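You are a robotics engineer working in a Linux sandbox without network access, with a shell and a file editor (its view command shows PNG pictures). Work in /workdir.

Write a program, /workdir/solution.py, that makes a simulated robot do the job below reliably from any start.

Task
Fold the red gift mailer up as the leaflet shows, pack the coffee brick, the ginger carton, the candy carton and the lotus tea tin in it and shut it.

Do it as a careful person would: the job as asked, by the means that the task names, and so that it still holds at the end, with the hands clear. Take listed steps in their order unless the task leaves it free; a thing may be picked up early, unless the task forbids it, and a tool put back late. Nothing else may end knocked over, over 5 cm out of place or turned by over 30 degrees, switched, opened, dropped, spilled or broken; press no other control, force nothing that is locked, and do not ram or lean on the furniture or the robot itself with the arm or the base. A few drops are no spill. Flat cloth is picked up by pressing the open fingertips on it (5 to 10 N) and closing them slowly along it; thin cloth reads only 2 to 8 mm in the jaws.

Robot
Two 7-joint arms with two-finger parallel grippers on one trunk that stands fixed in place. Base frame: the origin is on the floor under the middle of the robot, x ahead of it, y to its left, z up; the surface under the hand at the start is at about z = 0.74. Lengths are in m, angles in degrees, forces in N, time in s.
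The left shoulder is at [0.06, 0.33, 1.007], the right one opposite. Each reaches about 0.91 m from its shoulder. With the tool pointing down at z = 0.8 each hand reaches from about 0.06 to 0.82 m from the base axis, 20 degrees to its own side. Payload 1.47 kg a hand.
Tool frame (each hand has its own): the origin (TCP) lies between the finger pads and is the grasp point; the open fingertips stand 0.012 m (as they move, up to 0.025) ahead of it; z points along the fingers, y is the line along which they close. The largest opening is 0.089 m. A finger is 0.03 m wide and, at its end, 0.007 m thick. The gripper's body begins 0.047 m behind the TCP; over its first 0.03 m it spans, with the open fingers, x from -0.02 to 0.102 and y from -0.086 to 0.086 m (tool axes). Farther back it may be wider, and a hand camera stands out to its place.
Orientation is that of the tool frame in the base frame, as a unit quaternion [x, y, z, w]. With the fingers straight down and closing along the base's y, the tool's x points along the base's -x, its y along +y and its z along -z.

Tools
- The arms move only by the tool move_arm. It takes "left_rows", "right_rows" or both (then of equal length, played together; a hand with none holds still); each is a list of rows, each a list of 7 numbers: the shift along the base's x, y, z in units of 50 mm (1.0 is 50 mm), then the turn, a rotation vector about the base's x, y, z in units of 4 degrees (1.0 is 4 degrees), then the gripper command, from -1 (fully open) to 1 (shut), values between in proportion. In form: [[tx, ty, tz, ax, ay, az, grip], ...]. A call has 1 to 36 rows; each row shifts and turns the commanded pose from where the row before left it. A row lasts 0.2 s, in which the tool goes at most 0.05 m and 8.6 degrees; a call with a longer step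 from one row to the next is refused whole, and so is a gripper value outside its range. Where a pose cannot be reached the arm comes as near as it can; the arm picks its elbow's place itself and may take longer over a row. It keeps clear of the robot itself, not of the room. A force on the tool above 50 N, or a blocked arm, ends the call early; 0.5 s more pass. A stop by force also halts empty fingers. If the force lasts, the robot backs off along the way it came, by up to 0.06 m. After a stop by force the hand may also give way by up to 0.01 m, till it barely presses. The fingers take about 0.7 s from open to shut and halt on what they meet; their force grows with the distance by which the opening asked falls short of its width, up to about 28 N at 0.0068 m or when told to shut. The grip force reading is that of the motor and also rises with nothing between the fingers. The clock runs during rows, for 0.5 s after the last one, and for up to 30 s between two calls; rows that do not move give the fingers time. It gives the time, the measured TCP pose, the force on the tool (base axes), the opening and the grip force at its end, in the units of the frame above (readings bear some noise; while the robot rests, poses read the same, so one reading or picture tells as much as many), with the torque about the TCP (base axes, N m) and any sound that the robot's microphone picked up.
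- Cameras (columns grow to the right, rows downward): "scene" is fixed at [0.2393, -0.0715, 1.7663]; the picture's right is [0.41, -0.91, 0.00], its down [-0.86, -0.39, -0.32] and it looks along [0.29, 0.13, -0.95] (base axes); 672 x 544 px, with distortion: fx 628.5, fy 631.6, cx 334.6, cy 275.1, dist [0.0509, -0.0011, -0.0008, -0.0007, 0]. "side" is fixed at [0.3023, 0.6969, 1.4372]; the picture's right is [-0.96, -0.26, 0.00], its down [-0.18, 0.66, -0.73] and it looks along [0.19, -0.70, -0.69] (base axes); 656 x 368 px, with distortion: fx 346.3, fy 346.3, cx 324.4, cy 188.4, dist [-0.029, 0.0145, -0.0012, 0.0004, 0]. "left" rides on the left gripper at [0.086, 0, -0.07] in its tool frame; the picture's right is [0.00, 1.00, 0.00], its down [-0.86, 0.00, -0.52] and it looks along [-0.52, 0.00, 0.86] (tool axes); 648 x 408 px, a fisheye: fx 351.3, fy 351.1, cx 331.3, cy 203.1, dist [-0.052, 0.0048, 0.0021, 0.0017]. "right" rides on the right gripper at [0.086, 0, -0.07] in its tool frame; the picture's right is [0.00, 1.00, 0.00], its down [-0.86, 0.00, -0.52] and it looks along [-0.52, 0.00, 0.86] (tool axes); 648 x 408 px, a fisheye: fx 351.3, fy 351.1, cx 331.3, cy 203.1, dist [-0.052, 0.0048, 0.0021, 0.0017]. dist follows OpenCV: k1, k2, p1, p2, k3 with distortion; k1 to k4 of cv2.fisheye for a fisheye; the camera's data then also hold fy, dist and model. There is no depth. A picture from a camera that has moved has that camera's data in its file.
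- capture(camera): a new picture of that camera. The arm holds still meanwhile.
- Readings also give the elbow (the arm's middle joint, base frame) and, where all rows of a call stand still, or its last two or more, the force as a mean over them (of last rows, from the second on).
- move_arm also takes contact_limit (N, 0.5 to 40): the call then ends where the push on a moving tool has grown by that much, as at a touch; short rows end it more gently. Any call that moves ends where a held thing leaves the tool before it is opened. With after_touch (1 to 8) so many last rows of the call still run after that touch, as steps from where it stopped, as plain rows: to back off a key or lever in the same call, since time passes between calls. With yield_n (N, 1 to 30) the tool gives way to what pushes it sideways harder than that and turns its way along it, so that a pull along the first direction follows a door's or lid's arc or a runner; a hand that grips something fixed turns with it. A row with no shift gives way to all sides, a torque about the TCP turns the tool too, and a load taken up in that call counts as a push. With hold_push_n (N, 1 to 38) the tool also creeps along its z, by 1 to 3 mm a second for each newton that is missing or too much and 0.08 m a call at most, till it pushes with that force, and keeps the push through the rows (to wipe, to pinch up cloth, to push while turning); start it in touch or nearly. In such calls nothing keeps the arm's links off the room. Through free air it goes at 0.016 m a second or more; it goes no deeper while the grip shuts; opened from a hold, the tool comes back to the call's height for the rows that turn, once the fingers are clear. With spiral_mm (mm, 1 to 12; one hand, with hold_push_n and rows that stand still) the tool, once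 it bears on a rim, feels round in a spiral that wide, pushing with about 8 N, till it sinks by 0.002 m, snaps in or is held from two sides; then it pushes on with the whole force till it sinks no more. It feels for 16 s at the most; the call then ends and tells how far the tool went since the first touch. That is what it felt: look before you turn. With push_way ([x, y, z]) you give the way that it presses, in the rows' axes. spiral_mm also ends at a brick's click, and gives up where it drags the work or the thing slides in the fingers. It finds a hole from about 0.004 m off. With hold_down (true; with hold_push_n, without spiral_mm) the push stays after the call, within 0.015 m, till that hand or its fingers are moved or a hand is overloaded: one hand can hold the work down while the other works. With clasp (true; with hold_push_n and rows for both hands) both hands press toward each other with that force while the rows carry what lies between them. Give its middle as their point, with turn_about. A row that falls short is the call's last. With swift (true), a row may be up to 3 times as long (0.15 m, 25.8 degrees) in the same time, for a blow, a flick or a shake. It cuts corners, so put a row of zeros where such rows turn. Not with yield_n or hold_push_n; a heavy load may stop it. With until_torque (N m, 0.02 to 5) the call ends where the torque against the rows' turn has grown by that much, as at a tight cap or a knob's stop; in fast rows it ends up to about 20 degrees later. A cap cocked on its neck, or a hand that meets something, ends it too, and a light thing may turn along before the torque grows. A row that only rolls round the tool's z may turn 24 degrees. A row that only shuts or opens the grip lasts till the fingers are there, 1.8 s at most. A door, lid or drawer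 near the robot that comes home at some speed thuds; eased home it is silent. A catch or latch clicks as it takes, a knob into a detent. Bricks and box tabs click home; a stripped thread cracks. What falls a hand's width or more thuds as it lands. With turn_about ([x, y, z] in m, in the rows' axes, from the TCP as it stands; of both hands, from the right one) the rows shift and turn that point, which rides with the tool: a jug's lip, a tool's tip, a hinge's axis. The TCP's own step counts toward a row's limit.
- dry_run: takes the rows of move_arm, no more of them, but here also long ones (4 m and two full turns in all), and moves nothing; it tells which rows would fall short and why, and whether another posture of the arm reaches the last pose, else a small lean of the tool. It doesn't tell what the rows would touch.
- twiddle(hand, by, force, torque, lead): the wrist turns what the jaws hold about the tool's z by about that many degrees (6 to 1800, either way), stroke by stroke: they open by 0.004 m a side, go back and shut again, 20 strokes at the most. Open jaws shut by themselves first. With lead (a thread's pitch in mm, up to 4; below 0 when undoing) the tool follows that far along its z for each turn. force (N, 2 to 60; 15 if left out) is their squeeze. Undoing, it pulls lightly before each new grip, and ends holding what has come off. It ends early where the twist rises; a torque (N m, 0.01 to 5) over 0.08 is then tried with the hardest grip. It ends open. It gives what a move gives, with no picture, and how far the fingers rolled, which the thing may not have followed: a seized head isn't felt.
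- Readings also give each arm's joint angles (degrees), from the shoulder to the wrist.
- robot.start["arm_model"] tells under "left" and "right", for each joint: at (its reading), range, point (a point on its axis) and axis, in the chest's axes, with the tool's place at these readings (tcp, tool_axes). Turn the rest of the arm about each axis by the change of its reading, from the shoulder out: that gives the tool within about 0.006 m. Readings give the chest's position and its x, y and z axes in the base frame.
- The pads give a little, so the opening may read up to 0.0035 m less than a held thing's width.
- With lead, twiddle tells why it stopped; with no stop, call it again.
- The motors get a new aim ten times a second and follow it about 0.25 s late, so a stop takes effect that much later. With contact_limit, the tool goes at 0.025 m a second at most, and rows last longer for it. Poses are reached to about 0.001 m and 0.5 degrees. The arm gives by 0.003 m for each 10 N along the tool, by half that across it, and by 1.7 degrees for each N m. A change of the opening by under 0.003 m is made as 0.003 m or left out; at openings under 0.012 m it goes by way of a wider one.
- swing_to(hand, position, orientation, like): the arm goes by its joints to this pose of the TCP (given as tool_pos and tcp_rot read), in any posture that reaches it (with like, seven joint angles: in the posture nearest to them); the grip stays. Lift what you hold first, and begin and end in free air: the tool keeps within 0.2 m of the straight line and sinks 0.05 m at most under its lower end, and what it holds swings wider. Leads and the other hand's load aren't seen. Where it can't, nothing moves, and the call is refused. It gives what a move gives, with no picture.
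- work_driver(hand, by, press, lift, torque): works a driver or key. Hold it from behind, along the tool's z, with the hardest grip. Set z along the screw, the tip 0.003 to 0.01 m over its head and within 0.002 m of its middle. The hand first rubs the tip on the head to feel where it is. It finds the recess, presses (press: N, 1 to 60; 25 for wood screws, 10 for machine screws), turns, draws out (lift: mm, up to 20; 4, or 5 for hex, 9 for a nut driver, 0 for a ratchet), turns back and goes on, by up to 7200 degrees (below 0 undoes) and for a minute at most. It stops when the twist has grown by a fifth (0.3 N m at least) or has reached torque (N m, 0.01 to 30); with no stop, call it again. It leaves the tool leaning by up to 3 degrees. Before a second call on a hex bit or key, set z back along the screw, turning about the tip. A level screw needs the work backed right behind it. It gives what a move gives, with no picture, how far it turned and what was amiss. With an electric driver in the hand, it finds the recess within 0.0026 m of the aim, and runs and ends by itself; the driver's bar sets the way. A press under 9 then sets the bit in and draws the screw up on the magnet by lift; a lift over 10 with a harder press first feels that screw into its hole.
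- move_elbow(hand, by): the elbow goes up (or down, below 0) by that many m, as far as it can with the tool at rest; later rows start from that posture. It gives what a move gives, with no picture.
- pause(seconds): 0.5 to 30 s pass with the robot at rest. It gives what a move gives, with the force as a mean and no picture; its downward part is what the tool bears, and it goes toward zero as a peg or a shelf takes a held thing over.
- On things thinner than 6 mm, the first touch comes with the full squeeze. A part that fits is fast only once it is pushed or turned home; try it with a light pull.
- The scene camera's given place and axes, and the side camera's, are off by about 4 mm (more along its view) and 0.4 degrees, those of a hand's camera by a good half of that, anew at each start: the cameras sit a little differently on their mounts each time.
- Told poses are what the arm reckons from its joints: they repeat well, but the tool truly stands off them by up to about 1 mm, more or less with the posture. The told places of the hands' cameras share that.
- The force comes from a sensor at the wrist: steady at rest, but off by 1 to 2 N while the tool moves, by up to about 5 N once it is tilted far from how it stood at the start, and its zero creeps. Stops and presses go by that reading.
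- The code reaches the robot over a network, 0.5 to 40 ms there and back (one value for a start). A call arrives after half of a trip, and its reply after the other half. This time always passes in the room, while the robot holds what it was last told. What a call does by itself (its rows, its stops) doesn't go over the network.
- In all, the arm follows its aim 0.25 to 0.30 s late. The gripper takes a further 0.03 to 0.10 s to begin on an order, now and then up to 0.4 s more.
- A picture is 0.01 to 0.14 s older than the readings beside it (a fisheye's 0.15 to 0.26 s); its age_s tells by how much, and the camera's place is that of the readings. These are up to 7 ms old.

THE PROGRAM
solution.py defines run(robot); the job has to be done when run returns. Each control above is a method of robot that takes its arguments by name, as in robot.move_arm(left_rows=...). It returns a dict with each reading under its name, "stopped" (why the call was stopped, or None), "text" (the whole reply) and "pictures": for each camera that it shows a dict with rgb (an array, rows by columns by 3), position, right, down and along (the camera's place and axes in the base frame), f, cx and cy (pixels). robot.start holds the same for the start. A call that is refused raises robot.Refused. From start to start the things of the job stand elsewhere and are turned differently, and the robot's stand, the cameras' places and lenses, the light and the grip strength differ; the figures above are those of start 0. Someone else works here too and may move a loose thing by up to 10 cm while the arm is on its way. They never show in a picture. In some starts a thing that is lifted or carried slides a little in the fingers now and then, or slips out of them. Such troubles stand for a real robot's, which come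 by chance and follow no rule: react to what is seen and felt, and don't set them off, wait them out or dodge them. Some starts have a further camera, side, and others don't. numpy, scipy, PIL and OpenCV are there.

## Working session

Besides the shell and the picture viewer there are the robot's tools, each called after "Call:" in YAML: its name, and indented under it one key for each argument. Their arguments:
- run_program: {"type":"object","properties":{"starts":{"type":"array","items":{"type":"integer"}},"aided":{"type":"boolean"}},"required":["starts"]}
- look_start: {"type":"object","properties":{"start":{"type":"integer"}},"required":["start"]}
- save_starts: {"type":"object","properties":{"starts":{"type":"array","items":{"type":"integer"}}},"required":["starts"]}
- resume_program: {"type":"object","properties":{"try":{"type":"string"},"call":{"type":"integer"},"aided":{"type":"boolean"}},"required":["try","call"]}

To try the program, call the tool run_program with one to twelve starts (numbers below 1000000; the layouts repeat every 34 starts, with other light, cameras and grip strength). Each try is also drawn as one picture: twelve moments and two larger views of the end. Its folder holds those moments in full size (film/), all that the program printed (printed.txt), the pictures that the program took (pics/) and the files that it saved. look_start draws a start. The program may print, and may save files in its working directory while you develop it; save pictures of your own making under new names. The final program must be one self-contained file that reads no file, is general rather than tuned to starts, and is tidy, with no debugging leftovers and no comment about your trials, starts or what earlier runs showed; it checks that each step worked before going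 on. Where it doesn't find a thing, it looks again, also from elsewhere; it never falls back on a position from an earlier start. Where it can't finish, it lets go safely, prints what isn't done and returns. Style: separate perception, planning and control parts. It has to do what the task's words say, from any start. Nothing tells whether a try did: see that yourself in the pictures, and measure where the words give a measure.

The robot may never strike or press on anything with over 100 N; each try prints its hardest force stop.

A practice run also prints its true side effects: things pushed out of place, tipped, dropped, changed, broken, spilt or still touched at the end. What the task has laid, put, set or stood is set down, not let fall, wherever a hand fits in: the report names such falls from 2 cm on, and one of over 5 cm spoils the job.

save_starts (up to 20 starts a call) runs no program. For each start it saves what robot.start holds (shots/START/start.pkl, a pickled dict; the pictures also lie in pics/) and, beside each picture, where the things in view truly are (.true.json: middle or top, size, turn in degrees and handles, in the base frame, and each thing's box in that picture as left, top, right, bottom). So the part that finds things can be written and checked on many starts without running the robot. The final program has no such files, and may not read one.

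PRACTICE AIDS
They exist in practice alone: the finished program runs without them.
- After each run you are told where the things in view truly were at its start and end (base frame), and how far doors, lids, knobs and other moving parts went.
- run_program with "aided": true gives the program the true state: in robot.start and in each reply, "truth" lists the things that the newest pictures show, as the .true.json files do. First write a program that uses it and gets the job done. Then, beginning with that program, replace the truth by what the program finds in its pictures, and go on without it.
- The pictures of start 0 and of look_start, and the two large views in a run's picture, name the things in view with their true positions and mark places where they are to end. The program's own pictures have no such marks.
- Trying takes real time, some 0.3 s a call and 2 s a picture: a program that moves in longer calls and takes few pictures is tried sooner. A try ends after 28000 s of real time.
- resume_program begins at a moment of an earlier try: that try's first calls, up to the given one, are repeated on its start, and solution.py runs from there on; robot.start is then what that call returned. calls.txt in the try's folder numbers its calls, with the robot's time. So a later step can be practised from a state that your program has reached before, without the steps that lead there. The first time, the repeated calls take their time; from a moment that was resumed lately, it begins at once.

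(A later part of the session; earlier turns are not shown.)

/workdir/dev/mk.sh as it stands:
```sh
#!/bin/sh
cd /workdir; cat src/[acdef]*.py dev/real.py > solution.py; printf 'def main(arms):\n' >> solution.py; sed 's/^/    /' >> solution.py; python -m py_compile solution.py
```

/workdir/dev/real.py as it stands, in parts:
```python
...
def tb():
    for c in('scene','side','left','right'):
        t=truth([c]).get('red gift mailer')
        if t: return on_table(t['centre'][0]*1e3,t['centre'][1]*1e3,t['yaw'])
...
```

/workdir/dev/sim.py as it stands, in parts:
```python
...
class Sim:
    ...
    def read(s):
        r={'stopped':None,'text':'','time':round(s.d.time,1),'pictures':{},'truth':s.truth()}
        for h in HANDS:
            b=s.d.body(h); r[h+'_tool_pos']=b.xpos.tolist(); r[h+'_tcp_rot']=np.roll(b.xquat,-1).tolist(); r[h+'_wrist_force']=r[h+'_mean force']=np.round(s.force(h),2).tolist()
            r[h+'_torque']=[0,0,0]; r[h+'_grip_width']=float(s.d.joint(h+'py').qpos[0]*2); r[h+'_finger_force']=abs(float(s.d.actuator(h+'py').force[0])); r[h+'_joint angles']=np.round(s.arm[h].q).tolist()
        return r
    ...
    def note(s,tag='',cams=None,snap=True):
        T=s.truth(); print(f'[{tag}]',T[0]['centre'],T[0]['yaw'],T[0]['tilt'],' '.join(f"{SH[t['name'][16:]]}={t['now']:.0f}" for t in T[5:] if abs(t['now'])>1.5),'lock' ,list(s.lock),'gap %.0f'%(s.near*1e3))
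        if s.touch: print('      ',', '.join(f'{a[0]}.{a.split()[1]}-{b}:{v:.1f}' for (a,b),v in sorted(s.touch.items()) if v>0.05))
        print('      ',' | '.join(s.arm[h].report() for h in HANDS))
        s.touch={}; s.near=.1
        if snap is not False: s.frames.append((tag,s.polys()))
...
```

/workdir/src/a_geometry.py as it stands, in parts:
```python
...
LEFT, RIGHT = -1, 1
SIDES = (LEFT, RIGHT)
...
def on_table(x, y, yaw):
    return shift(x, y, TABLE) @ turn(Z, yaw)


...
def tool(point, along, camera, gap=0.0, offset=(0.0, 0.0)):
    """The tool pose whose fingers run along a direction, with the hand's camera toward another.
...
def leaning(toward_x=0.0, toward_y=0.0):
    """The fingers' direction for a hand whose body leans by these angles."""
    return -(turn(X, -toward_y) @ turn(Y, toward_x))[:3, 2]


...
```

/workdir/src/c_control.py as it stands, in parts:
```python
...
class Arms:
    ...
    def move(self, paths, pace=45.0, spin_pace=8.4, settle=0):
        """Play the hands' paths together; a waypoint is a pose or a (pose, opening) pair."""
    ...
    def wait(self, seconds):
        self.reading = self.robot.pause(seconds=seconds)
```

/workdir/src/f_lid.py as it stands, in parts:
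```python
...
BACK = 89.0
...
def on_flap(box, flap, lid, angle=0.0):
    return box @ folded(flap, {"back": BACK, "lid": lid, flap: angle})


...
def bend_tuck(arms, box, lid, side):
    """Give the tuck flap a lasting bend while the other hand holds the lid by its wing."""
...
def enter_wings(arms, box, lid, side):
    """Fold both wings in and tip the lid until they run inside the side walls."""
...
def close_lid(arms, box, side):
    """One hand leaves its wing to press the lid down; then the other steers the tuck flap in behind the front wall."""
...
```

```bash
cd /workdir; cat src/d_fold.py; cat src/e_pack.py; cat dev/sgo.py
```

```text
# ======================================================================================
# Planning: folding the tray
# ======================================================================================

SET_TIME = 6.0


def ear_pinch(side):
    return tool((side * (EAR_X + 13), -89, MID), -side * X, -Y, CARD)


def wall_pinch(side, wide):
    """A grip on the flat front wall from its free edge; a wide one leans away from the other hand."""
    if wide:
        return tool((side * 58, -91, MID), (-side * sin(24), cos(24), 0), -side * X, CARD)
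    return tool((side * 28, -91, MID), Y, side * X, CARD)


def wing_pinch(side):
    return tool((side * 112, 200, MID), (-side * cos(12), -sin(12), 0), Y, CARD)


def on_front(box, side, angle, wide=False):
    return box @ folded("front", {"front": angle}) @ wall_pinch(side, wide)


def lift_ear(arms, box, side):
    """Catch a front ear's edge with one pad and bend the ear up, while the other hand holds the blank down."""
    def pad(x, z, lean=4.0):
        return box @ tool((side * x, -86, z), leaning(side * lean), -Y, 60, (0, -side * 30)), 60

    def holder(z):
        return box @ tool((-side * 45, -86, z), leaning(-side * 20), Y, 0, (0, -side * 4.4)), 0

    other = -side
    arms.move({other: [holder(40)], side: [pad(162, 40)]})
    arms.move({other: [holder(5)], side: [pad(162, 2)]}, pace=12, settle=1)
    arms.press(other, 16)
    free, x, z = arms.force(side), 162.0, 2.0
    while (arms.force(side) - free)[2] < 0.6 and z > -3:
        z -= 0.8
        arms.go(side, pad(x, z), settle=2)
    while side * (arms.force(side) - free) @ box[:3, 0] < 5.5:
        x -= 1.5
        if x < 140:
            raise Trouble("the pad missed the ear's edge")
        arms.go(side, pad(x, z), settle=2)
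    edge = apply(inverse(box) @ arms.pose(side), (0, -side * 30, finger_reach(60))) * (side, 1, 1)
    load = edge[0] - x
    arms.go(side, *(pad(edge[0] - EAR_LENGTH * (1 - cos(a)) - load * cos(a),
                        z + (edge[2] - z) * min(1, a / 10) + (EAR_LENGTH - load) * sin(a), 4 + a / 4)
                    for a in steps(0, 42, 2)), settle=1)
    arms.go(side, pad(165, 36, 14), pace=12)


def pinch_ear(arms, box, side):
    def ramp(x, z):
        return box @ tool((side * x, -86, z), leaning(side * 35), -Y, 40, (0, -side * 20)), 40

    grip = box @ folded(("front ear", side), {("front ear", side): 55}) @ ear_pinch(side)
    arms.go(side, ramp(165, 12))
    arms.go(side, ramp(163, 5), ramp(118, 5), (grip, 14), pace=7)
    arms.grip({side: 0})


def raise_front(arms, box, side):
    def on_ear(angle):
        return box @ folded(("front ear", side), {("front ear", side): 55, "front": angle}) @ ear_pinch(side)

    other = -side
    arms.lift_off(other)
    arms.go(other, (backed(on_front(box, other, 80), 110), 30))
    arms.go(side, *map(on_ear, steps(0, 64, 5)))
    note("wall up")
    arms.go(other, backed(on_front(box, other, 64), 50), on_front(box, other, 64), pace=20)
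    arms.grip({other: 0})
    note("handover")
    arms.grip({side: 30})
    arms.go(side, backed(on_ear(64), 70))

    def flatten(x, y, z=18):
        return box @ tool((side * x, y, z), leaning(side * 10), -Y, 0, (15, 0)), 0

    arms.move({other: [on_front(box, other, a) for a in (72, 80, 88)], side: [flatten(160, 0, 90), flatten(145, -15, 50), flatten(145, -15)]})
    arms.go(side, flatten(147, -60), flatten(145, -82), pace=14)
    note("ear flat")
    arms.go(side, flatten(147, -50), flatten(200, -30, 110))
    arms.go(other, *(on_front(box, other, a) for a in steps(88, 140, 6)))
    arms.wait(SET_TIME)
    note("front over")
    arms.go(other, *(on_front(box, other, a) for a in steps(140, 84, 8)))


def tipped(box, height, angle):
    """The mailer lifted by its front crease, with the floor sloping up toward the back by an angle."""
    return raised(box, height) @ turn(X, angle, np.array([0, -WALL_Y, MID]))


def raise_back(arms, eyes, box, goal, side):
    """Let the blank hang by its front wall, take a wing and fold the back wall while setting it down at the goal."""
    def on_wing(where, angle, lead):
        return where @ folded("lid", {"back": angle, "lid": lead}) @ wing_pinch(side)

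    other, height, held = -side, 210, 60
    ready = box @ tool((side * 230, 170, 170), leaning(side * 45), Y)
    arms.go(side, ready @ turn(Z, side * -170), ready @ turn(Z, side * -85), ready)
    arms.move({other: [on_front(raised(box, h), other, a) for h, a in ((3, 70), (20, held), (height, held))],
               side: [ready, (backed(on_wing(tipped(box, height, -18), 0, 0), 70), 60)]})
    slope = eyes.slope(box, height, held)
    grip = on_wing(tipped(box, height, slope), 0, -2)
    arms.go(side, backed(grip, 55), grip, pace=20)
    note("at wing")
    arms.grip({side: 0})
    paths = {side: [], other: []}
    for angle in steps(0, 100, 5):
        share = min(1.0, (1 - cos(angle)) / 0.5)
        where = blend(box, goal, share)
        lift = np.interp(angle, (0, 15, 65), (height, height - 30, 0))
        paths[other].append(on_front(raised(where, lift), other, np.interp(angle, (0, 40, 80, 100), (held, 98, 98, 76))))
        paths[side].append(on_wing(tipped(where, lift + 1, slope * max(0, 1 - angle / 35)), angle, min(angle / 2, 8)))
    arms.move(paths)
    note("back up")


def set_back(arms, box, side):
    """Bend the back wall well past upright so that it stays up; the lid is bent back out of the way."""
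    def on_wing(angle, slope):
        return box @ folded("lid", {"back": angle, "lid": slope - angle}) @ wing_pinch(side)

    other = -side
    arms.go(side, on_wing(106, 115), on_wing(112, 122))
    arms.grip({other: 24})
    clear = backed(on_front(box, other, 76), 50)
    arms.go(other, clear, *(shift(*box[:3, :3] @ (other * x, -30, z)) @ clear for x, z in ((30, 0), (130, 20))))
    arms.go(side, *(on_wing(a, np.interp(a, (112, 122, 146), (122, 130, 108))) for a in steps(112, 146, 4)))
    arms.wait(SET_TIME)
    note("back over",['scene','side'])
    arms.go(side, *(on_wing(a, np.interp(a, (110, 146), (84, 108))) for a in steps(146, 110, 8)))
    arms.grip({side: 60})
    arms.go(side, backed(on_wing(100, 78), 70))
    note("released",['scene','side'])
    arms.go(other, box @ tool((other * 250, -70, 200), -Z, other * X))
    arms.swing(other, box @ tool((other * 250, -70, 200), -Z, side * X), (110, -55, -85, 125, -45, 65, -45))
    note("swung")


HELD = 88.0


def take_front(arms, box, side):
    """Pinch the standing front wall from above."""
    grip = on_front(box, side, HELD - 4, True)
    arms.go(side, (backed(grip, 55), 45))
    arms.go(side, grip, pace=25)
    arms.grip({side: 0})
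    arms.go(side, on_front(box, side, HELD, True))


def leave(arms, side, gap=30):
    arms.grip({side: gap})
    arms.go(side, backed(arms.aim[side], 65))


def fold_ears(arms, box, side):
    """Sweep a fingertip round the two ears of one side while the other hand holds the front wall."""
    def back(angle):
        z = np.interp(angle, (-25, 50, 140), (20, 34, 26))
        tip = apply(folded(("back ear", side), {"back": 80, ("back ear", side): angle}), (side * 146, 81, 0))
        return box @ tool((tip[0], tip[1], z), leaning(side * 48), -Y, 0, (np.interp(angle, (60, 110), (15, -15)), 0)), 0

    def front(angle, z=20):
        tip = apply(folded(("front ear", side), {"front": HELD, ("front ear", side): angle}), (side * 146, -80, 0))
        return box @ tool((tip[0], tip[1], z), leaning(side * 12), -Y, 0, (np.interp(angle, (60, 110), (-15, 15)), side * 7)), 0

    def outside(waypoint, x, z):
        return shift(*box[:3, :3] @ (side * x, 0, z)) @ waypoint[0], 0

    arms.go(side, outside(back(-25), 70, 70), outside(back(-25), 10, 10), back(-25))
    arms.go(side, *map(back, steps(-25, 158, 10)))
    arms.wait(3)
    note("back ear",['side','scene'])
    arms.go(side, *map(back, steps(158, 60, 20)), outside(back(60), 60, 60), outside(front(-35), 30, 70), front(-35))
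    arms.go(side, *map(front, steps(-35, 158, 10)))
    arms.wait(3)
    note("front ear")
    arms.go(side, *map(front, steps(158, 70, 20)), front(70, 90))
    note("ears",['side','scene'])


def take_ears(arms, box, side, back=73):
    """Pinch both ears of one side and push them down, which draws the front and back walls upright."""
    def grip(z):
        return box @ tool((side * EAR_X, 0, z), -Z, -Y, CARD)

    other = -side
    arms.move({side: [(grip(85), 40)], other: [on_front(box, other, a, True) for a in (80, back)]})
    arms.go(side, grip(25), pace=25)
    arms.go(side, (grip(25), 12))
    arms.grip({side: 0})
    note("ears pinched",['side','scene',NAME[side]])
    leave(arms, other)
    for z in 12,6,3,0:
        arms.go(side, grip(z), pace=4, settle=1)
        note("pushed",['side','scene'])
    arms.relax(side)
    note("relaxed",['side','scene',NAME[side]])


def roll_side(arms, box, side):
    """Raise a side wall, roll it over the ears and squeeze it until its tabs click into the floor."""
    def finger(x, z, lean, gap=0.0, y=-12.0):
        """The finger nearer the mailer's middle, placed by the back of its tip."""
        return box @ tool((side * x, y, z), leaning(side * lean), -Y, gap, (0, side * (gap / 2 + 7))), gap

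    def under(angle):
        return finger(SIDE_X + 102 * cos(angle), 102 * sin(angle), np.interp(angle, (20, 90), (50, 15)))

    def over(angle):
        lean, gap = np.interp(angle, (0, 70), (15, 0)), np.interp(angle, (10, 70), (0, 56))
        return finger(SIDE_X - 4 - 43 * sin(angle), 62 + 43 * cos(angle), lean, gap, -5)

    def straddle(inner, outer, z):
        return box @ tool((side * (inner + outer) / 2, -5, z), -Z, -Y, outer - inner), outer - inner

    def tilted(angle):
        return box @ turn(Y, -side * angle, -side * SIDE_X * X) @ inverse(box) @ holding

    other = -side
    holding = arms.aim[other]
    arms.move({other: [tilted(3), tilted(9)], side: [finger(260, 90, 35), finger(255, 25, 50)]})
    arms.go(side, finger(245, 16, 50), finger(208, 16, 50), pace=20)
    note("under")
    arms.move({other: [tilted(a) for a in (6, 3, 1, 0)], side: [under(a) for a in (16, 24, 30, 36)]})
    arms.go(side, *map(under, steps(36, 90, 8)), *map(over, steps(0, 90, 10)))
    note("over")
    arms.go(side, straddle(63, 119, 52), straddle(65, 109, 48), straddle(68, 108, 36), straddle(73, 108, 20), straddle(76, 108, 6), pace=8)
    note("down")
    arms.go(side, *(straddle(*place) for place in ((80, 106, 6), (84, 105.5, 6), (88, 105, 7), (92, 105, 8))), settle=1)
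    note("nearly")
    arms.go(side, straddle(100, 100, 8), settle=3)
    note("squeezed")
    arms.go(side, straddle(86, 114, 8), settle=1)
    arms.go(side, straddle(86, 114, 78))
    note("rolled")


def seat_side(arms, box, side):
    """Press on a rolled wall's top until its tabs are home."""
    def tip(z):
        return box @ tool((side * 99, -5, z), -Z, -Y), 0

    arms.go(side, tip(78), tip(70), settle=2)
    free, z = arms.force(side), 62
    while (arms.force(side) - free)[2] < 22 and z > 44:
        z -= 3
        arms.go(side, tip(z), pace=4, settle=1)
    note("seated %d" % z)
    arms.go(side, tip(78))


def take_side(arms, box, side):
    """Pinch a finished side wall from above."""
    def grip(z):
        return box @ tool((side * 100, -5, z), -Z, -Y, 9)

    arms.go(side, (grip(78), 30), settle=1)
    arms.go(side, grip(32), pace=25)
    arms.grip({side: 0})


# ======================================================================================
# Planning: packing
# ======================================================================================

# Where each of the goods goes on the mailer's floor, in packing order, and whether the fingers take it by its ends.
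SLOTS = {
    "coffee brick": ((-34.5, -25.0), True),
    "candy carton": ((47.0, -17.5), False),
    "ginger carton": ((38.5, 30.5), True),
    "lotus tea tin": ((-48.0, 29.0), True),
}
GRIP_HEIGHT = 12.0


def grip_width(name):
    return GOODS[name][0 if SLOTS[name][1] else 1]


def grip_on(name, side):
    """The tool pose on one of the goods, in the frame that lies on the table under it."""
    if SLOTS[name][1]:
        return tool((0, 0, GRIP_HEIGHT), leaning(0, -12), -Y, grip_width(name))
    return tool((0, 0, GRIP_HEIGHT), -Z, -side * X, grip_width(name))


def handy(place, name, side):
    """Of the frames that describe one of the goods equally well, the one that suits the wrist."""
    best = unit((-0.4, side, 0))
    choices = [place @ turn(Z, angle) for angle in (0, 180)]
    if name == "lotus tea tin":
        choices = [on_table(*place[:2, 3], -90)]
    return max(choices, key=lambda frame: (frame @ grip_on(name, side))[:3, 0] @ best)


def pick(arms, name, place, side):
    width = grip_width(name)
    grip = handy(place, name, side) @ grip_on(name, side)
    arms.go(side, (raised(grip, 60), min(FULL_GAP, width + 30)))
    arms.go(side, grip, pace=20)
    arms.grip({side: width - 9})
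    note("gripped " + name, [NAME[side]])
    arms.go(side, raised(grip, 85))


def put(arms, box, name, side):
    grip = box @ shift(*SLOTS[name][0], CARD) @ grip_on(name, side)
    arms.go(side, raised(grip, 75))
    arms.go(side, raised(grip, 32), pace=20)
    note("over " + name, [NAME[side]])
    fell = arms.feel(side, raised(grip, -4), 3)
    print("set down at", apply(inverse(grip), arms.pose(side)[:3, 3]), arms.force(side))
    arms.grip({side: grip_width(name) + 6})
    note("put " + name, [NAME[side]])
    arms.go(side, raised(grip, 30), pace=15)
    arms.go(side, raised(grip, 95))
import sys,time,glob; sys.path.insert(0,'dev')
import sim
G={}
exec(''.join(open(f).read() for f in sorted(glob.glob('src/[acdef]*.py'))),G); globals().update({k:v for k,v in G.items() if k[0]!='_'})
def start(state=None,**kw):
    global S,arms
    S=sim.Sim(**kw)
    if state: S.load(f'/tmp/{state}.pkl')
    G['note']=S.note; arms=Arms(S); return arms
def tb():
    t=S.truth()[0]; return on_table(t['centre'][0]*1e3,t['centre'][1]*1e3,t['yaw'])
class Eyes:
    def slope(s,box,height,held): return [t['now'] for t in S.truth() if t['name'].endswith('front wall')][0]-held
    def box(s,b): return tb()
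eyes=Eyes()
def save(n): S.save(f'/tmp/{n}.pkl')
view=dict(views=((0,10),(90,5)),centre=(0.47,0,0.85),size=(400,280),scale=750,cols=5)
try: exec(sys.argv[1])
except Trouble as e: print('TROUBLE',e); S.note('trouble')
S.sheet('view/a.png',**view)
```

```bash
cd /workdir; dev/mk.sh <<'EOF'
box=tb(); T=note('start',['side','scene']); lid=T['red gift mailer lid']['now']
arms.move({s:[box@tool((s*230,-10,260),leaning(s*40),-s*X)] for s in SIDES})
bend_tuck(arms,box,lid,RIGHT)
enter_wings(arms,box,lid,RIGHT)
EOF
```

```text
(no output)
```

Call:
resume_program:
  try: "044_start0"
  call: 200
  aided: true

```text
start 0: the program crashed; ended at 245 s after 3 calls; force stops 0; side effects: none; picture: runs/047_start0/film.png
truly, at the start (base frame, m): red gift mailer middle [0.429, 0.037, 0.741], turned -93.0 degrees; coffee brick middle [0.416, 0.361, 0.753], turned -22.0 degrees; red gift mailer inside top [0.433, 0.037, 0.743], turned -93.0 degrees; ginger carton middle [0.571, 0.282, 0.752], turned -132.0 degrees; candy carton middle [0.409, -0.353, 0.751], turned 60.0 degrees; lotus tea tin middle [0.6, -0.232, 0.753], turned 126.0 degrees; red gift mailer right inner wall middle [0.419, -0.161, 0.741], turned to 0.0 degrees (shut 90.0, open 0.0); red gift mailer right wall top middle [0.421, -0.129, 0.741], turned to 0.0 degrees (shut 90.0, open 0.0); red gift mailer right outer wall middle [0.422, -0.096, 0.741], turned to -0.0 degrees (shut 90.0, open 0.0); red gift mailer right front ear middle [0.334, -0.086, 0.741], turned to -0.0 degrees (shut 90.0, open 0.0); red gift mailer right back ear middle [0.511, -0.094, 0.741], turned to 0.0 degrees (shut 90.0, open 0.0); red gift mailer left wall top middle [0.437, 0.202, 0.741], turned to 0.0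 degrees (shut 90.0, open 0.0); red gift mailer left inner wall middle [0.438, 0.235, 0.741], turned to 0.0 degrees (shut 90.0, open 0.0); red gift mailer left outer wall middle [0.435, 0.17, 0.741], turned to -0.0 degrees (shut 90.0, open 0.0); red gift mailer left front ear middle [0.346, 0.168, 0.741], turned to -0.0 degrees (shut 90.0, open 0.0); red gift mailer left back ear middle [0.524, 0.159, 0.741], turned to 0.0 degrees (shut 90.0, open 0.0)
truly, at the end (base frame, m): red gift mailer middle [0.495, 0.003, 0.741], turned -90.0 degrees; coffee brick middle [0.416, 0.361, 0.753], turned -22.0 degrees; red gift mailer inside top [0.499, 0.003, 0.743], turned -90.0 degrees; ginger carton middle [0.571, 0.282, 0.752], turned -132.0 degrees; candy carton middle [0.409, -0.353, 0.751], turned 60.0 degrees; lotus tea tin middle [0.591, -0.233, 0.753], turned 126.0 degrees; red gift mailer right lid wing middle [0.568, -0.11, 0.86], turned to 1.1 degrees (shut 90.0, open 0.0); red gift mailer left lid wing middle [0.568, 0.117, 0.859], turned to 0.0 degrees (shut 90.0, open 0.0); red gift mailer right wall top middle [0.495, -0.097, 0.801], turned to 89.0 degrees (shut 90.0, open 0.0); red gift mailer left wall top middle [0.495, 0.104, 0.801], turned to 89.9 degrees (shut 90.0, open 0.0); red gift mailer right front ear middle [0.461, -0.097, 0.77], turned to 89.5 degrees (shut 90.0, open 0.0); red gift mailer left front ear middle [0.461, 0.104, 0.77], turned to 89.5 degrees (shut 90.0, open 0.0); red gift mailer right outer wall middle [0.495, -0.1, 0.771], turned to 89.5 degrees (shut 90.0, open 0.0); red gift mailer left outer wall middle [0.495, 0.107, 0.771], turned to 89.5 degrees (shut 90.0, open 0.0); red gift mailer right inner wall middle [0.495, -0.093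, 0.772], turned to 90.3 degrees (shut 90.0, open 0.0); red gift mailer left inner wall middle [0.495, 0.1, 0.771], turned to 89.4 degrees (shut 90.0, open 0.0)
truly, parts that move: red gift mailer right inner wall turns from 90 (shut) to 0 (open) degrees: 0 at the start, 0 to 90.3 on the way, 90.3 at the end; red gift mailer right wall top turns from 90 (shut) to 0 (open) degrees: 0 at the start, 0 to 89 on the way, 89 at the end; red gift mailer right outer wall turns from 90 (shut) to 0 (open) degrees: -0 at the start, -0 to 89.5 on the way, 89.5 at the end; red gift mailer right front ear turns from 90 (shut) to 0 (open) degrees: -0 at the start, -0 to 89.5 on the way, 89.5 at the end; red gift mailer right back ear turns from 90 (shut) to 0 (open) degrees: 0 at the start, 0 to 0 on the way, 0 at the end; red gift mailer left wall top turns from 90 (shut) to 0 (open) degrees: 0 at the start, 0 to 89.9 on the way, 89.9 at the end; red gift mailer left inner wall turns from 90 (shut) to 0 (open) degrees: 0 at the start, 0 to 89.4 on the way, 89.4 at the end; red gift mailer left outer wall turns from 90 (shut) to 0 (open) degrees: -0 at the start, -0 to 89.5 on the way, 89.5 at the end
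[start] t 244.7 ([0.495, 0.003, 0.741], -90.0, 0) Ro=90 Rt=89 Ri=90 Lo=90 Lt=90 Li=89 rf=90 lf=90
     l F[-0.2  0.3 -0.2] w0.0 107 -60 -68 126 -53 88 -122 | r F[0.1 0.  0. ] w29.6 105 -52 -69 126 -48 82 -125
Traceback (most recent call last):
  File "solution.py", line 780, in run
    try: main(ARMS)
         ~~~~^^^^^^
  File "solution.py", line 783, in main
    box=tb(); T=note('start',['side','scene']); lid=T['red gift mailer lid']['now']
                                                    ~^^^^^^^^^^^^^^^^^^^^^^^
KeyError: 'red gift mailer lid'
```

```bash
cd /workdir; dev/mk.sh <<'EOF'
box=tb(); lid=-10
arms.move({s:[box@tool((s*230,-10,260),leaning(s*40),-s*X)] for s in SIDES})
bend_tuck(arms,box,lid,RIGHT)
enter_wings(arms,box,lid,RIGHT)
EOF
```

```text
(no output)
```

Call:
resume_program:
  try: "044_start0"
  call: 200
  aided: true

```text
start 0: the program ran to its end; ended at 279 s after 26 calls; force stops 0; side effects: tet box right dust is still touched; tet box left dust is still touched; picture: runs/048_start0/film.png
truly, at the start (base frame, m): red gift mailer middle [0.429, 0.037, 0.741], turned -93.0 degrees; coffee brick middle [0.416, 0.361, 0.753], turned -22.0 degrees; red gift mailer inside top [0.433, 0.037, 0.743], turned -93.0 degrees; ginger carton middle [0.571, 0.282, 0.752], turned -132.0 degrees; candy carton middle [0.409, -0.353, 0.751], turned 60.0 degrees; lotus tea tin middle [0.6, -0.232, 0.753], turned 126.0 degrees; red gift mailer right inner wall middle [0.419, -0.161, 0.741], turned to 0.0 degrees (shut 90.0, open 0.0); red gift mailer right wall top middle [0.421, -0.129, 0.741], turned to 0.0 degrees (shut 90.0, open 0.0); red gift mailer right outer wall middle [0.422, -0.096, 0.741], turned to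 -0.0 degrees (shut 90.0, open 0.0); red gift mailer right front ear middle [0.334, -0.086, 0.741], turned to -0.0 degrees (shut 90.0, open 0.0); red gift mailer right back ear middle [0.511, -0.094, 0.741], turned to 0.0 degrees (shut 90.0, open 0.0); red gift mailer left wall top middle [0.437, 0.202, 0.741], turned to 0.0 degrees (shut 90.0, open 0.0); red gift mailer left inner wall middle [0.438, 0.235, 0.741], turned to 0.0 degrees (shut 90.0, open 0.0); red gift mailer left outer wall middle [0.435, 0.17, 0.741], turned to -0.0 degrees (shut 90.0, open 0.0); red gift mailer left front ear middle [0.346, 0.168, 0.741], turned to -0.0 degrees (shut 90.0, open 0.0); red gift mailer left back ear middle [0.524, 0.159, 0.741], turned to 0.0 degrees (shut 90.0, open 0.0)
truly, at the end (base frame, m): red gift mailer middle [0.499, 0.003, 0.741], turned -90.0 degrees; coffee brick middle [0.416, 0.361, 0.753], turned -22.0 degrees; red gift mailer inside top [0.503, 0.003, 0.743], turned -90.0 degrees; ginger carton middle [0.571, 0.282, 0.752], turned -132.0 degrees; candy carton middle [0.409, -0.353, 0.751], turned 60.0 degrees; lotus tea tin middle [0.591, -0.233, 0.753], turned 126.0 degrees; red gift mailer left lid wing middle [0.502, 0.095, 0.83], turned to 92.0 degrees (shut 90.0, open 0.0); red gift mailer right lid wing middle [0.502, -0.088, 0.83], turned to 91.8 degrees (shut 90.0, open 0.0); red gift mailer left wall top middle [0.499, 0.104, 0.801], turned to 89.9 degrees (shut 90.0, open 0.0); red gift mailer right wall top middle [0.499, -0.097, 0.801], turned to 89.0 degrees (shut 90.0, open 0.0); red gift mailer left front ear middle [0.466, 0.104, 0.77], turned to 89.5 degrees (shut 90.0, open 0.0); red gift mailer right front ear middle [0.465,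 -0.097, 0.77], turned to 89.5 degrees (shut 90.0, open 0.0); red gift mailer left inner wall middle [0.499, 0.1, 0.771], turned to 89.4 degrees (shut 90.0, open 0.0); red gift mailer right inner wall middle [0.499, -0.093, 0.772], turned to 90.3 degrees (shut 90.0, open 0.0); red gift mailer left outer wall middle [0.499, 0.107, 0.771], turned to 89.5 degrees (shut 90.0, open 0.0); red gift mailer right outer wall middle [0.499, -0.1, 0.771], turned to 89.5 degrees (shut 90.0, open 0.0)
truly, parts that move: red gift mailer right inner wall turns from 90 (shut) to 0 (open) degrees: 0 at the start, 0 to 90.3 on the way, 90.3 at the end; red gift mailer right wall top turns from 90 (shut) to 0 (open) degrees: 0 at the start, 0 to 89 on the way, 89 at the end; red gift mailer right outer wall turns from 90 (shut) to 0 (open) degrees: -0 at the start, -0 to 89.5 on the way, 89.5 at the end; red gift mailer right front ear turns from 90 (shut) to 0 (open) degrees: -0 at the start, -0 to 89.5 on the way, 89.5 at the end; red gift mailer right back ear turns from 90 (shut) to 0 (open) degrees: 0 at the start, 0 to 89.5 on the way, 89.5 at the end; red gift mailer left wall top turns from 90 (shut) to 0 (open) degrees: 0 at the start, 0 to 89.9 on the way, 89.9 at the end; red gift mailer left inner wall turns from 90 (shut) to 0 (open) degrees: 0 at the start, 0 to 89.4 on the way, 89.4 at the end; red gift mailer left outer wall turns from 90 (shut) to 0 (open) degrees: -0 at the start, -0 to 89.5 on the way, 89.5 at the end
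[tuck pinched] t 255.7 ([0.496, 0.003, 0.742], -90.0, 0) B=89 L=-10 Lo=90 Lt=90 Li=89 lf=90 lb=90
     l F[-0.6 -0.3  0.3] w2.9 126 -65 -101 107 -26 56 -59 | r F[1.  0.9 0.1] w3.2 138 -54 -103 98 -14 57 -56
[tuck over] t 263.5 ([0.497, 0.004, 0.742], -90.0, 0) L=-11 T=111 Rt=89 Lo=90 Lt=90 Li=89 rb=90 lb=90
     l F[0.2 0.1 0.5] w2.9 126 -65 -101 107 -26 56 -58 | r F[0.3 0.  2.2] w3.2 161 -65 -138 135 -36 -85 -134
[tuck left] t 267.4 ([0.496, 0.005, 0.742], -91.0, 0) B=90 L=-11 T=64 Lo=90 Lt=90 Li=89 lf=90 lb=90
     l F[0.  0.7 0.6] w2.9 126 -65 -101 107 -26 56 -59 | r F[-0.1  0.2 -0.3] w30.1 104 -35 -84 157 -7 -26 -99
[wings pinched] t 273.1 ([0.496, 0.005, 0.742], -91.0, 0) L=-11 Ro=90 Rt=89 Lo=90 Lt=90 Li=89 rb=90 lb=90
     l F[0.3 0.1 0.2] w2.9 126 -65 -101 107 -26 56 -59 | r F[ 0.5  0.5 -0. ] w2.9 133 -47 -114 108 -1 51 -75
[wings in] t 276.0 ([0.495, 0.004, 0.743], -90.0, 1) L=-11 T=64 Rt=89 Lo=90 Lt=90 Li=89 rb=90 lb=90 rw=91 lw=92
     l F[-0.2 -1.4 -1.8] w3.2 164 -9 -136 131 -53 25 74 | r F[-0.3  1.2  3.5] w3.2 176 -8 -147 130 -49 24 72
[lid tipped] t 279.2 ([0.499, 0.003, 0.741], -90.0, 0) Ro=90 Rt=89 Ri=90 Lo=90 Lt=90 Li=89 rf=90 lf=90 rw=92 lw=92
     l F[-0.8  0.2  1.6] w2.9 170 -39 -124 152 -142 101 155 | r F[1.2 0.2 2.1] w3.2 175 -36 -126 151 -138 99 157
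```

```bash
cd /workdir; cat runs/048_start0/calls.txt | tail -12 | cut -c1-150; ls runs/048_start0/pics runs/048_start0/film; cat dev/crop.py
```

```text
215 267.4 s move_arm
216 267.4 s capture
217 269.6 s move_arm
218 270.6 s move_arm
219 271.7 s move_arm
220 273.1 s move_arm
221 273.1 s capture
222 276.0 s move_arm
223 276.0 s capture
224 279.2 s move_arm
225 279.2 s capture
226 279.2 s capture
runs/048_start0/film:
00_243s.png
01_243s.png
02_245s.png
03_245s.png
04_259s.png
05_259s.png
06_273s.png
07_273s.png
08_279s.png
09_279s.png
10_279s.png
11_279s.png

runs/048_start0/pics:
249_scene.json
249_scene.png
257_side.json
257_side.png
261_side.json
261_side.png
265_side.json
265_side.png
271_side.json
271_side.png
273_side.json
273_side.png
275_side.json
275_side.png
276_scene.json
276_scene.png
import sys,cv2,numpy as np,glob
# crop.py run x0 y0 x1 y1 scale cols name...
run=glob.glob(f'runs/{sys.argv[1]}*')[0]; x0,y0,x1,y1=map(int,sys.argv[2:6]); k=float(sys.argv[6]); cols=int(sys.argv[7])
ims=[]
for n in sys.argv[8:]:
    f=(glob.glob(f'{run}/pics/{n}*.png')+glob.glob(f'{run}/film/{n}*'))[0]; im=cv2.resize(cv2.imread(f)[y0:y1,x0:x1],None,fx=k,fy=k,interpolation=cv2.INTER_CUBIC); cv2.putText(im,n,(4,16),0,.6,(255,255,0),1); ims.append(im)
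ims+=[ims[0]*0]*(-len(ims)%cols)
cv2.imwrite('view/c.png',np.vstack([np.hstack(ims[i:i+cols]) for i in range(0,len(ims),cols)]))
```

View /workdir/runs/048_start0/film.png

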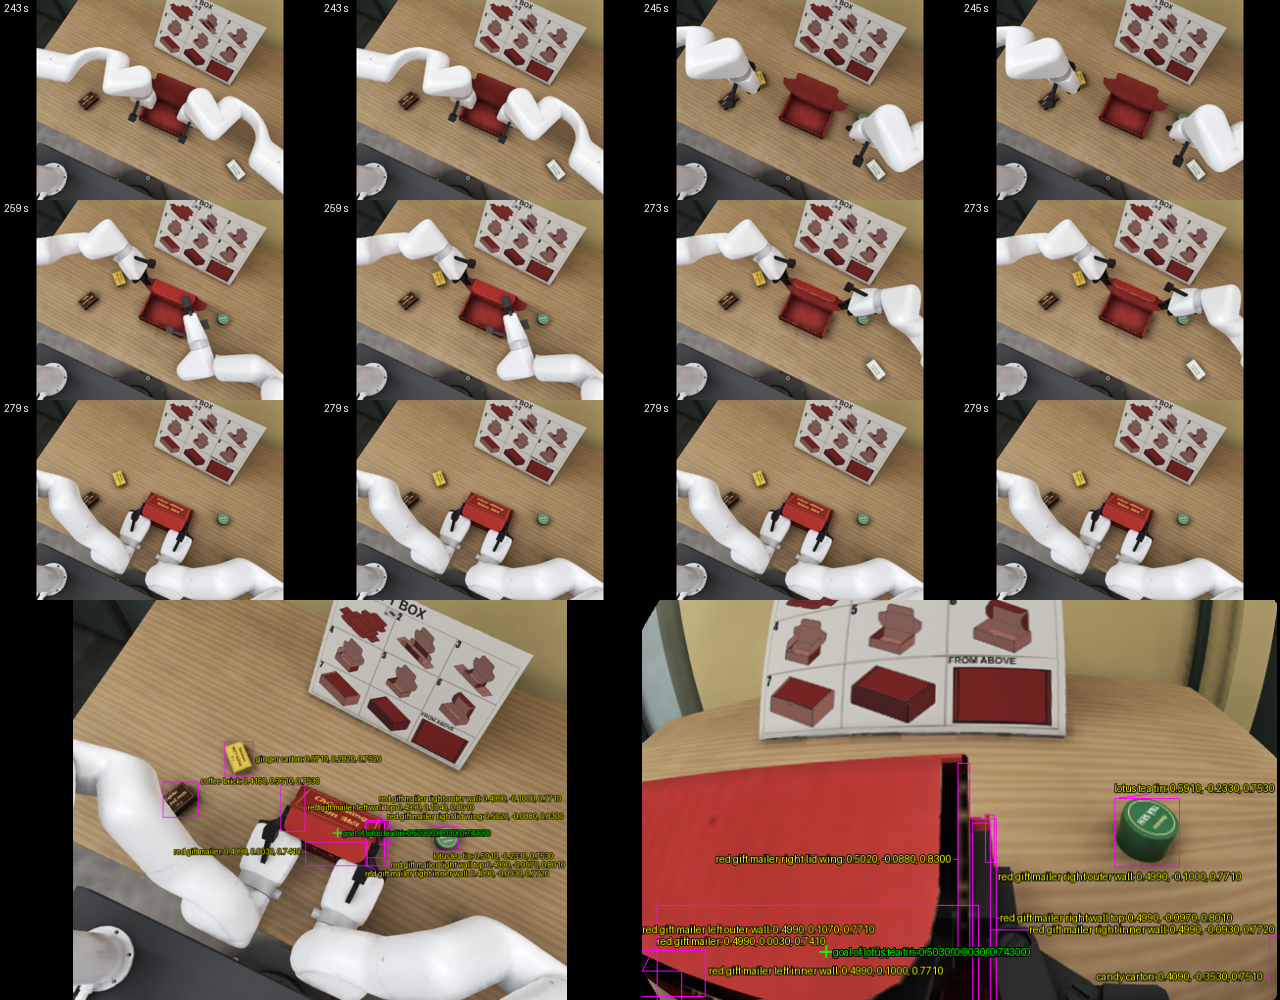

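```bash
cd /workdir; dev/mk.sh <<'EOF'
box=on_table(497,3,-90)
close_lid(arms,box,RIGHT)
arms.move({s:[box@tool((s*230,-10,260),leaning(s*40),-s*X)] for s in SIDES})
arms.wait(10)
note('end',['side','scene'])
EOF
```

```text
(no output)
```

Call:
resume_program:
  try: "048_start0"
  call: 226
  aided: true

```text
start 0: the program ran to its end; ended at 323 s after 30 calls; force stops 0; side effects: none; picture: runs/049_start0/film.png
truly, at the start (base frame, m): red gift mailer middle [0.429, 0.037, 0.741], turned -93.0 degrees; coffee brick middle [0.416, 0.361, 0.753], turned -22.0 degrees; red gift mailer inside top [0.433, 0.037, 0.743], turned -93.0 degrees; ginger carton middle [0.571, 0.282, 0.752], turned -132.0 degrees; candy carton middle [0.409, -0.353, 0.751], turned 60.0 degrees; lotus tea tin middle [0.6, -0.232, 0.753], turned 126.0 degrees; red gift mailer right inner wall middle [0.419, -0.161, 0.741], turned to 0.0 degrees (shut 90.0, open 0.0); red gift mailer right wall top middle [0.421, -0.129, 0.741], turned to 0.0 degrees (shut 90.0, open 0.0); red gift mailer right outer wall middle [0.422, -0.096, 0.741], turned to -0.0 degrees (shut 90.0, open 0.0); red gift mailer right front ear middle [0.334, -0.086, 0.741], turned to -0.0 degrees (shut 90.0, open 0.0); red gift mailer right back ear middle [0.511, -0.094, 0.741], turned to 0.0 degrees (shut 90.0, open 0.0); red gift mailer left wall top middle [0.437, 0.202, 0.741], turned to 0.0 degrees (shut 90.0, open 0.0); red gift mailer left inner wall middle [0.438, 0.235, 0.741], turned to 0.0 degrees (shut 90.0, open 0.0); red gift mailer left outer wall middle [0.435, 0.17, 0.741], turned to -0.0 degrees (shut 90.0, open 0.0); red gift mailer left front ear middle [0.346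, 0.168, 0.741], turned to -0.0 degrees (shut 90.0, open 0.0); red gift mailer left back ear middle [0.524, 0.159, 0.741], turned to 0.0 degrees (shut 90.0, open 0.0)
truly, at the end (base frame, m): red gift mailer middle [0.505, -0.014, 0.741], turned -90.0 degrees; coffee brick middle [0.416, 0.361, 0.753], turned -22.0 degrees; red gift mailer inside top [0.509, -0.014, 0.743], turned -90.0 degrees; ginger carton middle [0.571, 0.282, 0.752], turned -132.0 degrees; candy carton middle [0.409, -0.353, 0.751], turned 60.0 degrees; lotus tea tin middle [0.591, -0.233, 0.753], turned 126.0 degrees; red gift mailer right lid wing middle [0.527, -0.12, 0.85], turned to 50.1 degrees (shut 90.0, open 0.0); red gift mailer left lid wing middle [0.525, 0.091, 0.85], turned to 53.3 degrees (shut 90.0, open 0.0); red gift mailer tuck flap middle [0.494, -0.014, 0.911], turned to 63.7 degrees (shut 90.0, open 0.0); red gift mailer right wall top middle [0.506, -0.115, 0.801], turned to 89.0 degrees (shut 90.0, open 0.0); red gift mailer left wall top middle [0.505, 0.086, 0.801], turned to 89.9 degrees (shut 90.0, open 0.0); red gift mailer right outer wall middle [0.506, -0.118, 0.771], turned to 89.5 degrees (shut 90.0, open 0.0); red gift mailer right front ear middle [0.472, -0.115, 0.77], turned to 89.5 degrees (shut 90.0, open 0.0); red gift mailer right inner wall middle [0.506, -0.111, 0.772], turned to 90.3 degrees (shut 90.0, open 0.0); red gift mailer right back ear middle [0.539, -0.114, 0.769], turned to 89.5 degrees (shut 90.0, open 0.0); red gift mailer lid middle [0.543, -0.014, 0.855], turned to 21.3 degrees (shut 90.0, open 0.0)
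truly, parts that move: red gift mailer right inner wall turns from 90 (shut) to 0 (open) degrees: 0 at the start, 0 to 90.3 on the way, 90.3 at the end; red gift mailer right wall top turns from 90 (shut) to 0 (open) degrees: 0 at the start, 0 to 89 on the way, 89 at the end; red gift mailer right outer wall turns from 90 (shut) to 0 (open) degrees: -0 at the start, -0 to 89.5 on the way, 89.5 at the end; red gift mailer right front ear turns from 90 (shut) to 0 (open) degrees: -0 at the start, -0 to 89.5 on the way, 89.5 at the end; red gift mailer right back ear turns from 90 (shut) to 0 (open) degrees: 0 at the start, 0 to 89.5 on the way, 89.5 at the end; red gift mailer left wall top turns from 90 (shut) to 0 (open) degrees: 0 at the start, 0 to 89.9 on the way, 89.9 at the end; red gift mailer left inner wall turns from 90 (shut) to 0 (open) degrees: 0 at the start, 0 to 89.4 on the way, 89.4 at the end; red gift mailer left outer wall turns from 90 (shut) to 0 (open) degrees: -0 at the start, -0 to 89.5 on the way, 89.5 at the end
[presser ready] t 285.2 ([0.499, 0.003, 0.742], -90.0, 0) F=90 L=41 T=64 Lo=90 Lt=90 Li=89 lf=90 lb=90 rw=87 lw=92
     l F[-0.4 -0.1  3.1] w2.9 170 -39 -124 152 -142 101 155 | r F[ 0.4  0.1 -0.2] w0.0 154 -68 -99 83 -51 77 50
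[presser on] t 286.6 ([0.499, 0.003, 0.742], -90.0, 0) F=90 L=41 T=64 Lo=90 Lt=90 Li=89 lf=90 lb=90 rw=87 lw=92
     l F[-0.5 -0.1  3.3] w2.9 170 -39 -124 152 -142 101 155 | r F[ 0.5  0.  -0.1] w0.0 148 -66 -97 92 -52 73 54
   miss left 293.9 [-0.8  0.3 -1.5] F 0.2 ["left joints allow a turn about the tool's z of: [170.0, -200.0]"]
[lid half] t 295.1 ([0.496, -0.014, 0.741], -87.0, 0) B=91 L=21 T=63 Ro=90 Rt=89 Ri=90 Lt=90 rb=90 rw=50 lw=53
     l F[-0.2  0.  -0.2] w0.0 86 -16 -47 146 -47 25 -15 | r F[ 0.1  0.3 -0.2] w0.0 148 -65 -97 94 -52 72 55
[tuck pushed] t 298.4 ([0.505, -0.014, 0.741], -89.0, 0) F=90 B=91 L=21 T=68 Lo=90 Lt=90 Li=89 lf=90 rw=50 lw=53
     l F[-0.2  0.2 -0.3] w0.0 86 1 -52 146 -35 9 -24 | r F[ 0.1  0.3 -0.1] w0.0 148 -65 -97 94 -52 72 55
[tuck in] t 301.0 ([0.505, -0.014, 0.741], -90.0, 0) F=90 B=91 L=21 T=64 Lo=90 Lt=90 Li=89 lf=90 rw=50 lw=53
     l F[ 0.1  0.2 -0.3] w0.0 91 6 -56 148 -32 3 -24 | r F[ 0.2  0.1 -0.2] w0.0 145 -63 -97 99 -56 67 58
   miss left 302.7 [-1.1 -1.2 -1.3] F 0.3 ["left joints allow a turn about the tool's z of: [150.0, -290.0]"]
[pressed] t 304.4 ([0.505, -0.014, 0.741], -90.0, 0) B=91 L=21 T=64 Ro=90 Rt=89 Ri=90 rf=90 rb=90 rw=50 lw=53
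     l F[ 0.  -0.1 -0.2] w0.0 72 -52 -53 160 -64 43 -26 | r F[ 0.1  0.2 -0.3] w0.0 145 -63 -97 99 -56 67 58
[shut] t 309.9 ([0.505, -0.014, 0.741], -90.0, 0) B=91 L=21 T=64 Ro=90 Rt=89 Ri=90 Lt=90 rb=90 rw=50 lw=53
     l F[ 0.   0.  -0.4] w0.0 72 -52 -53 160 -64 44 -26 | r F[0.1 0.5 0. ] w0.0 154 -66 -101 84 -55 70 51
[end] t 323.4 ([0.505, -0.014, 0.741], -90.0, 0) L=21 T=64 Ro=90 Rt=89 Ri=90 Lt=90 rf=90 rb=90 rw=50 lw=53
     l F[ 0.1  0.1 -0.1] w0.0 91 -68 -72 123 -28 68 -58 | r F[ 0.3  0.7 -0.4] w0.0 101 -91 -64 121 -49 83 -42
```

```bash
cd /workdir; python - <<'EOF'
s=open('src/f_lid.py').read()
s=s.replace('''{"back": BACK, "lid": lid, flap: angle}''','''{flap: angle, "back": BACK, "lid": lid}''')
open('src/f_lid.py','w').write(s)
EOF
dev/mk.sh <<'EOF'
box=on_table(497,3,-90)
close_lid(arms,box,RIGHT)
arms.move({s:[box@tool((s*230,-10,260),leaning(s*40),-s*X)] for s in SIDES})
arms.wait(10)
note('end',['side','scene'])
EOF
```

```text
(no output)
```

Call:
resume_program:
  try: "048_start0"
  call: 226
  aided: true

```text
start 0: the program ran to its end; ended at 322 s after 30 calls; force stops 0; side effects: none; picture: runs/050_start0/film.png
truly, at the start (base frame, m): red gift mailer middle [0.429, 0.037, 0.741], turned -93.0 degrees; coffee brick middle [0.416, 0.361, 0.753], turned -22.0 degrees; red gift mailer inside top [0.433, 0.037, 0.743], turned -93.0 degrees; ginger carton middle [0.571, 0.282, 0.752], turned -132.0 degrees; candy carton middle [0.409, -0.353, 0.751], turned 60.0 degrees; lotus tea tin middle [0.6, -0.232, 0.753], turned 126.0 degrees; red gift mailer right inner wall middle [0.419, -0.161, 0.741], turned to 0.0 degrees (shut 90.0, open 0.0); red gift mailer right wall top middle [0.421, -0.129, 0.741], turned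 to 0.0 degrees (shut 90.0, open 0.0); red gift mailer right outer wall middle [0.422, -0.096, 0.741], turned to -0.0 degrees (shut 90.0, open 0.0); red gift mailer right front ear middle [0.334, -0.086, 0.741], turned to -0.0 degrees (shut 90.0, open 0.0); red gift mailer right back ear middle [0.511, -0.094, 0.741], turned to 0.0 degrees (shut 90.0, open 0.0); red gift mailer left wall top middle [0.437, 0.202, 0.741], turned to 0.0 degrees (shut 90.0, open 0.0); red gift mailer left inner wall middle [0.438, 0.235, 0.741], turned to 0.0 degrees (shut 90.0, open 0.0); red gift mailer left outer wall middle [0.435, 0.17, 0.741], turned to -0.0 degrees (shut 90.0, open 0.0); red gift mailer left front ear middle [0.346, 0.168, 0.741], turned to -0.0 degrees (shut 90.0, open 0.0); red gift mailer left back ear middle [0.524, 0.159, 0.741], turned to 0.0 degrees (shut 90.0, open 0.0)
truly, at the end (base frame, m): red gift mailer middle [0.502, -0.001, 0.741], turned -99.0 degrees; coffee brick middle [0.416, 0.361, 0.753], turned -22.0 degrees; ginger carton middle [0.571, 0.282, 0.752], turned -132.0 degrees; candy carton middle [0.409, -0.353, 0.751], turned 60.0 degrees; lotus tea tin middle [0.591, -0.233, 0.753], turned 126.0 degrees; red gift mailer right wall top middle [0.487, -0.1, 0.801], turned to 89.0 degrees (shut 90.0, open 0.0); red gift mailer right lid wing middle [0.483, -0.092, 0.802], turned to 88.3 degrees (shut 90.0, open 0.0); red gift mailer left wall top middle [0.517, 0.098, 0.801], turned to 89.9 degrees (shut 90.0, open 0.0); red gift mailer left lid wing middle [0.511, 0.091, 0.802], turned to 88.3 degrees (shut 90.0, open 0.0); red gift mailer right outer wall middle [0.486, -0.103, 0.771], turned to 89.5 degrees (shut 90.0, open 0.0); red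 gift mailer right inner wall middle [0.487, -0.096, 0.772], turned to 90.3 degrees (shut 90.0, open 0.0); red gift mailer left outer wall middle [0.518, 0.102, 0.771], turned to 89.5 degrees (shut 90.0, open 0.0); red gift mailer left inner wall middle [0.517, 0.094, 0.771], turned to 89.4 degrees (shut 90.0, open 0.0); red gift mailer tuck flap middle [0.43, 0.01, 0.831], turned to 51.3 degrees (shut 90.0, open 0.0); red gift mailer lid middle [0.506, -0.001, 0.822], turned to 67.2 degrees (shut 90.0, open 0.0); red gift mailer front wall middle [0.443, 0.008, 0.771], turned to 91.0 degrees (shut 90.0, open 0.0)
truly, parts that move: red gift mailer right inner wall turns from 90 (shut) to 0 (open) degrees: 0 at the start, 0 to 90.3 on the way, 90.3 at the end; red gift mailer right wall top turns from 90 (shut) to 0 (open) degrees: 0 at the start, 0 to 89 on the way, 89 at the end; red gift mailer right outer wall turns from 90 (shut) to 0 (open) degrees: -0 at the start, -0 to 89.5 on the way, 89.5 at the end; red gift mailer right front ear turns from 90 (shut) to 0 (open) degrees: -0 at the start, -0 to -0 on the way, -0 at the end; red gift mailer right back ear turns from 90 (shut) to 0 (open) degrees: 0 at the start, 0 to 0 on the way, 0 at the end; red gift mailer left wall top turns from 90 (shut) to 0 (open) degrees: 0 at the start, 0 to 89.9 on the way, 89.9 at the end; red gift mailer left inner wall turns from 90 (shut) to 0 (open) degrees: 0 at the start, 0 to 89.4 on the way, 89.4 at the end; red gift mailer left outer wall turns from 90 (shut) to 0 (open) degrees: -0 at the start, -0 to 89.5 on the way, 89.5 at the end
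[presser ready] t 285.0 ([0.499, 0.003, 0.742], -90.0, 0) F=90 B=91 L=41 T=64 Rt=89 Ri=90 Lo=90 Lt=90 Li=89 rw=87 lw=92
     l F[-0.1 -0.4  2.7] w2.9 170 -39 -124 152 -142 101 155 | r F[0.4 0.  0. ] w0.0 146 -65 -95 96 -51 73 56
[presser on] t 286.4 ([0.498, 0.003, 0.741], -91.0, 0) B=91 L=42 T=64 Ro=90 Rt=89 Ri=90 Lo=90 Lt=90 Li=89 rw=87 lw=92
     l F[-0.3 -0.4  1.9] w2.9 170 -40 -124 152 -142 102 155 | r F[2.6 0.1 3.1] w0.0 143 -65 -96 104 -53 69 59
[lid half] t 294.0 ([0.495, 0.003, 0.741], -91.0, 0) F=90 B=91 L=46 T=64 Ro=90 Rt=89 Ri=90 Lt=90 Li=89 rw=88 lw=88
     l F[ 0.1  0.3 -0.2] w0.0 87 -16 -48 146 -46 25 -15 | r F[2.2 0.  5.1] w0.0 142 -65 -96 107 -55 66 60
[tuck pushed] t 296.6 ([0.499, 0.002, 0.741], -94.0, 0) F=90 B=91 L=49 T=105 Ro=90 Rt=89 Ri=90 Lt=90 Li=89 rw=88 lw=88
     l F[-2.6  0.6  0.7] w0.0 87 0 -52 146 -34 9 -25 | r F[ 1.9 -0.5  2.9] w0.0 142 -65 -96 107 -55 66 60
[tuck in] t 298.4 ([0.504, 0.001, 0.741], -98.0, 0) F=90 B=91 L=74 T=70 Ro=90 Rt=89 Ri=90 Lt=90 Li=89 rw=88 lw=88
     l F[-0.6  0.   0. ] w0.0 87 6 -52 148 -34 3 -22 | r F[2.  0.5 3.3] w0.0 139 -64 -97 114 -61 60 65
   miss left 300.1 [-1.2 -1.1 -1.2] F 0.5 ["left joints allow a turn about the tool's z of: [150.0, -290.0]"]
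[pressed] t 301.8 ([0.503, 0.0, 0.741], -99.0, 0) F=90 B=91 L=86 T=52 Ro=90 Rt=89 Ri=90 Lt=90 Li=89 rw=89 lw=89
     l F[-0.1  0.1 -0.3] w0.0 72 -52 -53 160 -64 44 -26 | r F[-2.5 -2.7 15.2] w0.0 139 -65 -98 115 -63 58 66
[shut] t 307.3 ([0.502, -0.001, 0.741], -99.0, 0) F=91 B=91 L=67 T=51 Ro=90 Rt=89 Ri=90 Lt=90 Li=89 rw=88 lw=88
     l F[-0.1 -0.1 -0.6] w0.0 72 -52 -53 160 -64 44 -26 | r F[0.3 0.3 0.1] w0.0 137 -62 -92 113 -57 64 65
   miss left 311.1 [-1.1 -0.7 -1.4] F 0.3 ["left joints allow a turn about the tool's z of: [140.0, -280.0]", "right joints allow a turn about the tool's z of: [280.0, -140.0]"]
[end] t 321.6 ([0.502, -0.001, 0.741], -99.0, 0) F=91 L=67 T=51 Ro=90 Rt=89 Ri=90 Lo=90 Lt=90 Li=89 rw=88 lw=88
     l F[ 0.1  0.  -0.1] w0.0 91 -68 -72 124 -28 68 -58 | r F[ 0.3  0.6 -0.5] w0.0 102 -93 -63 121 -51 84 -41
```

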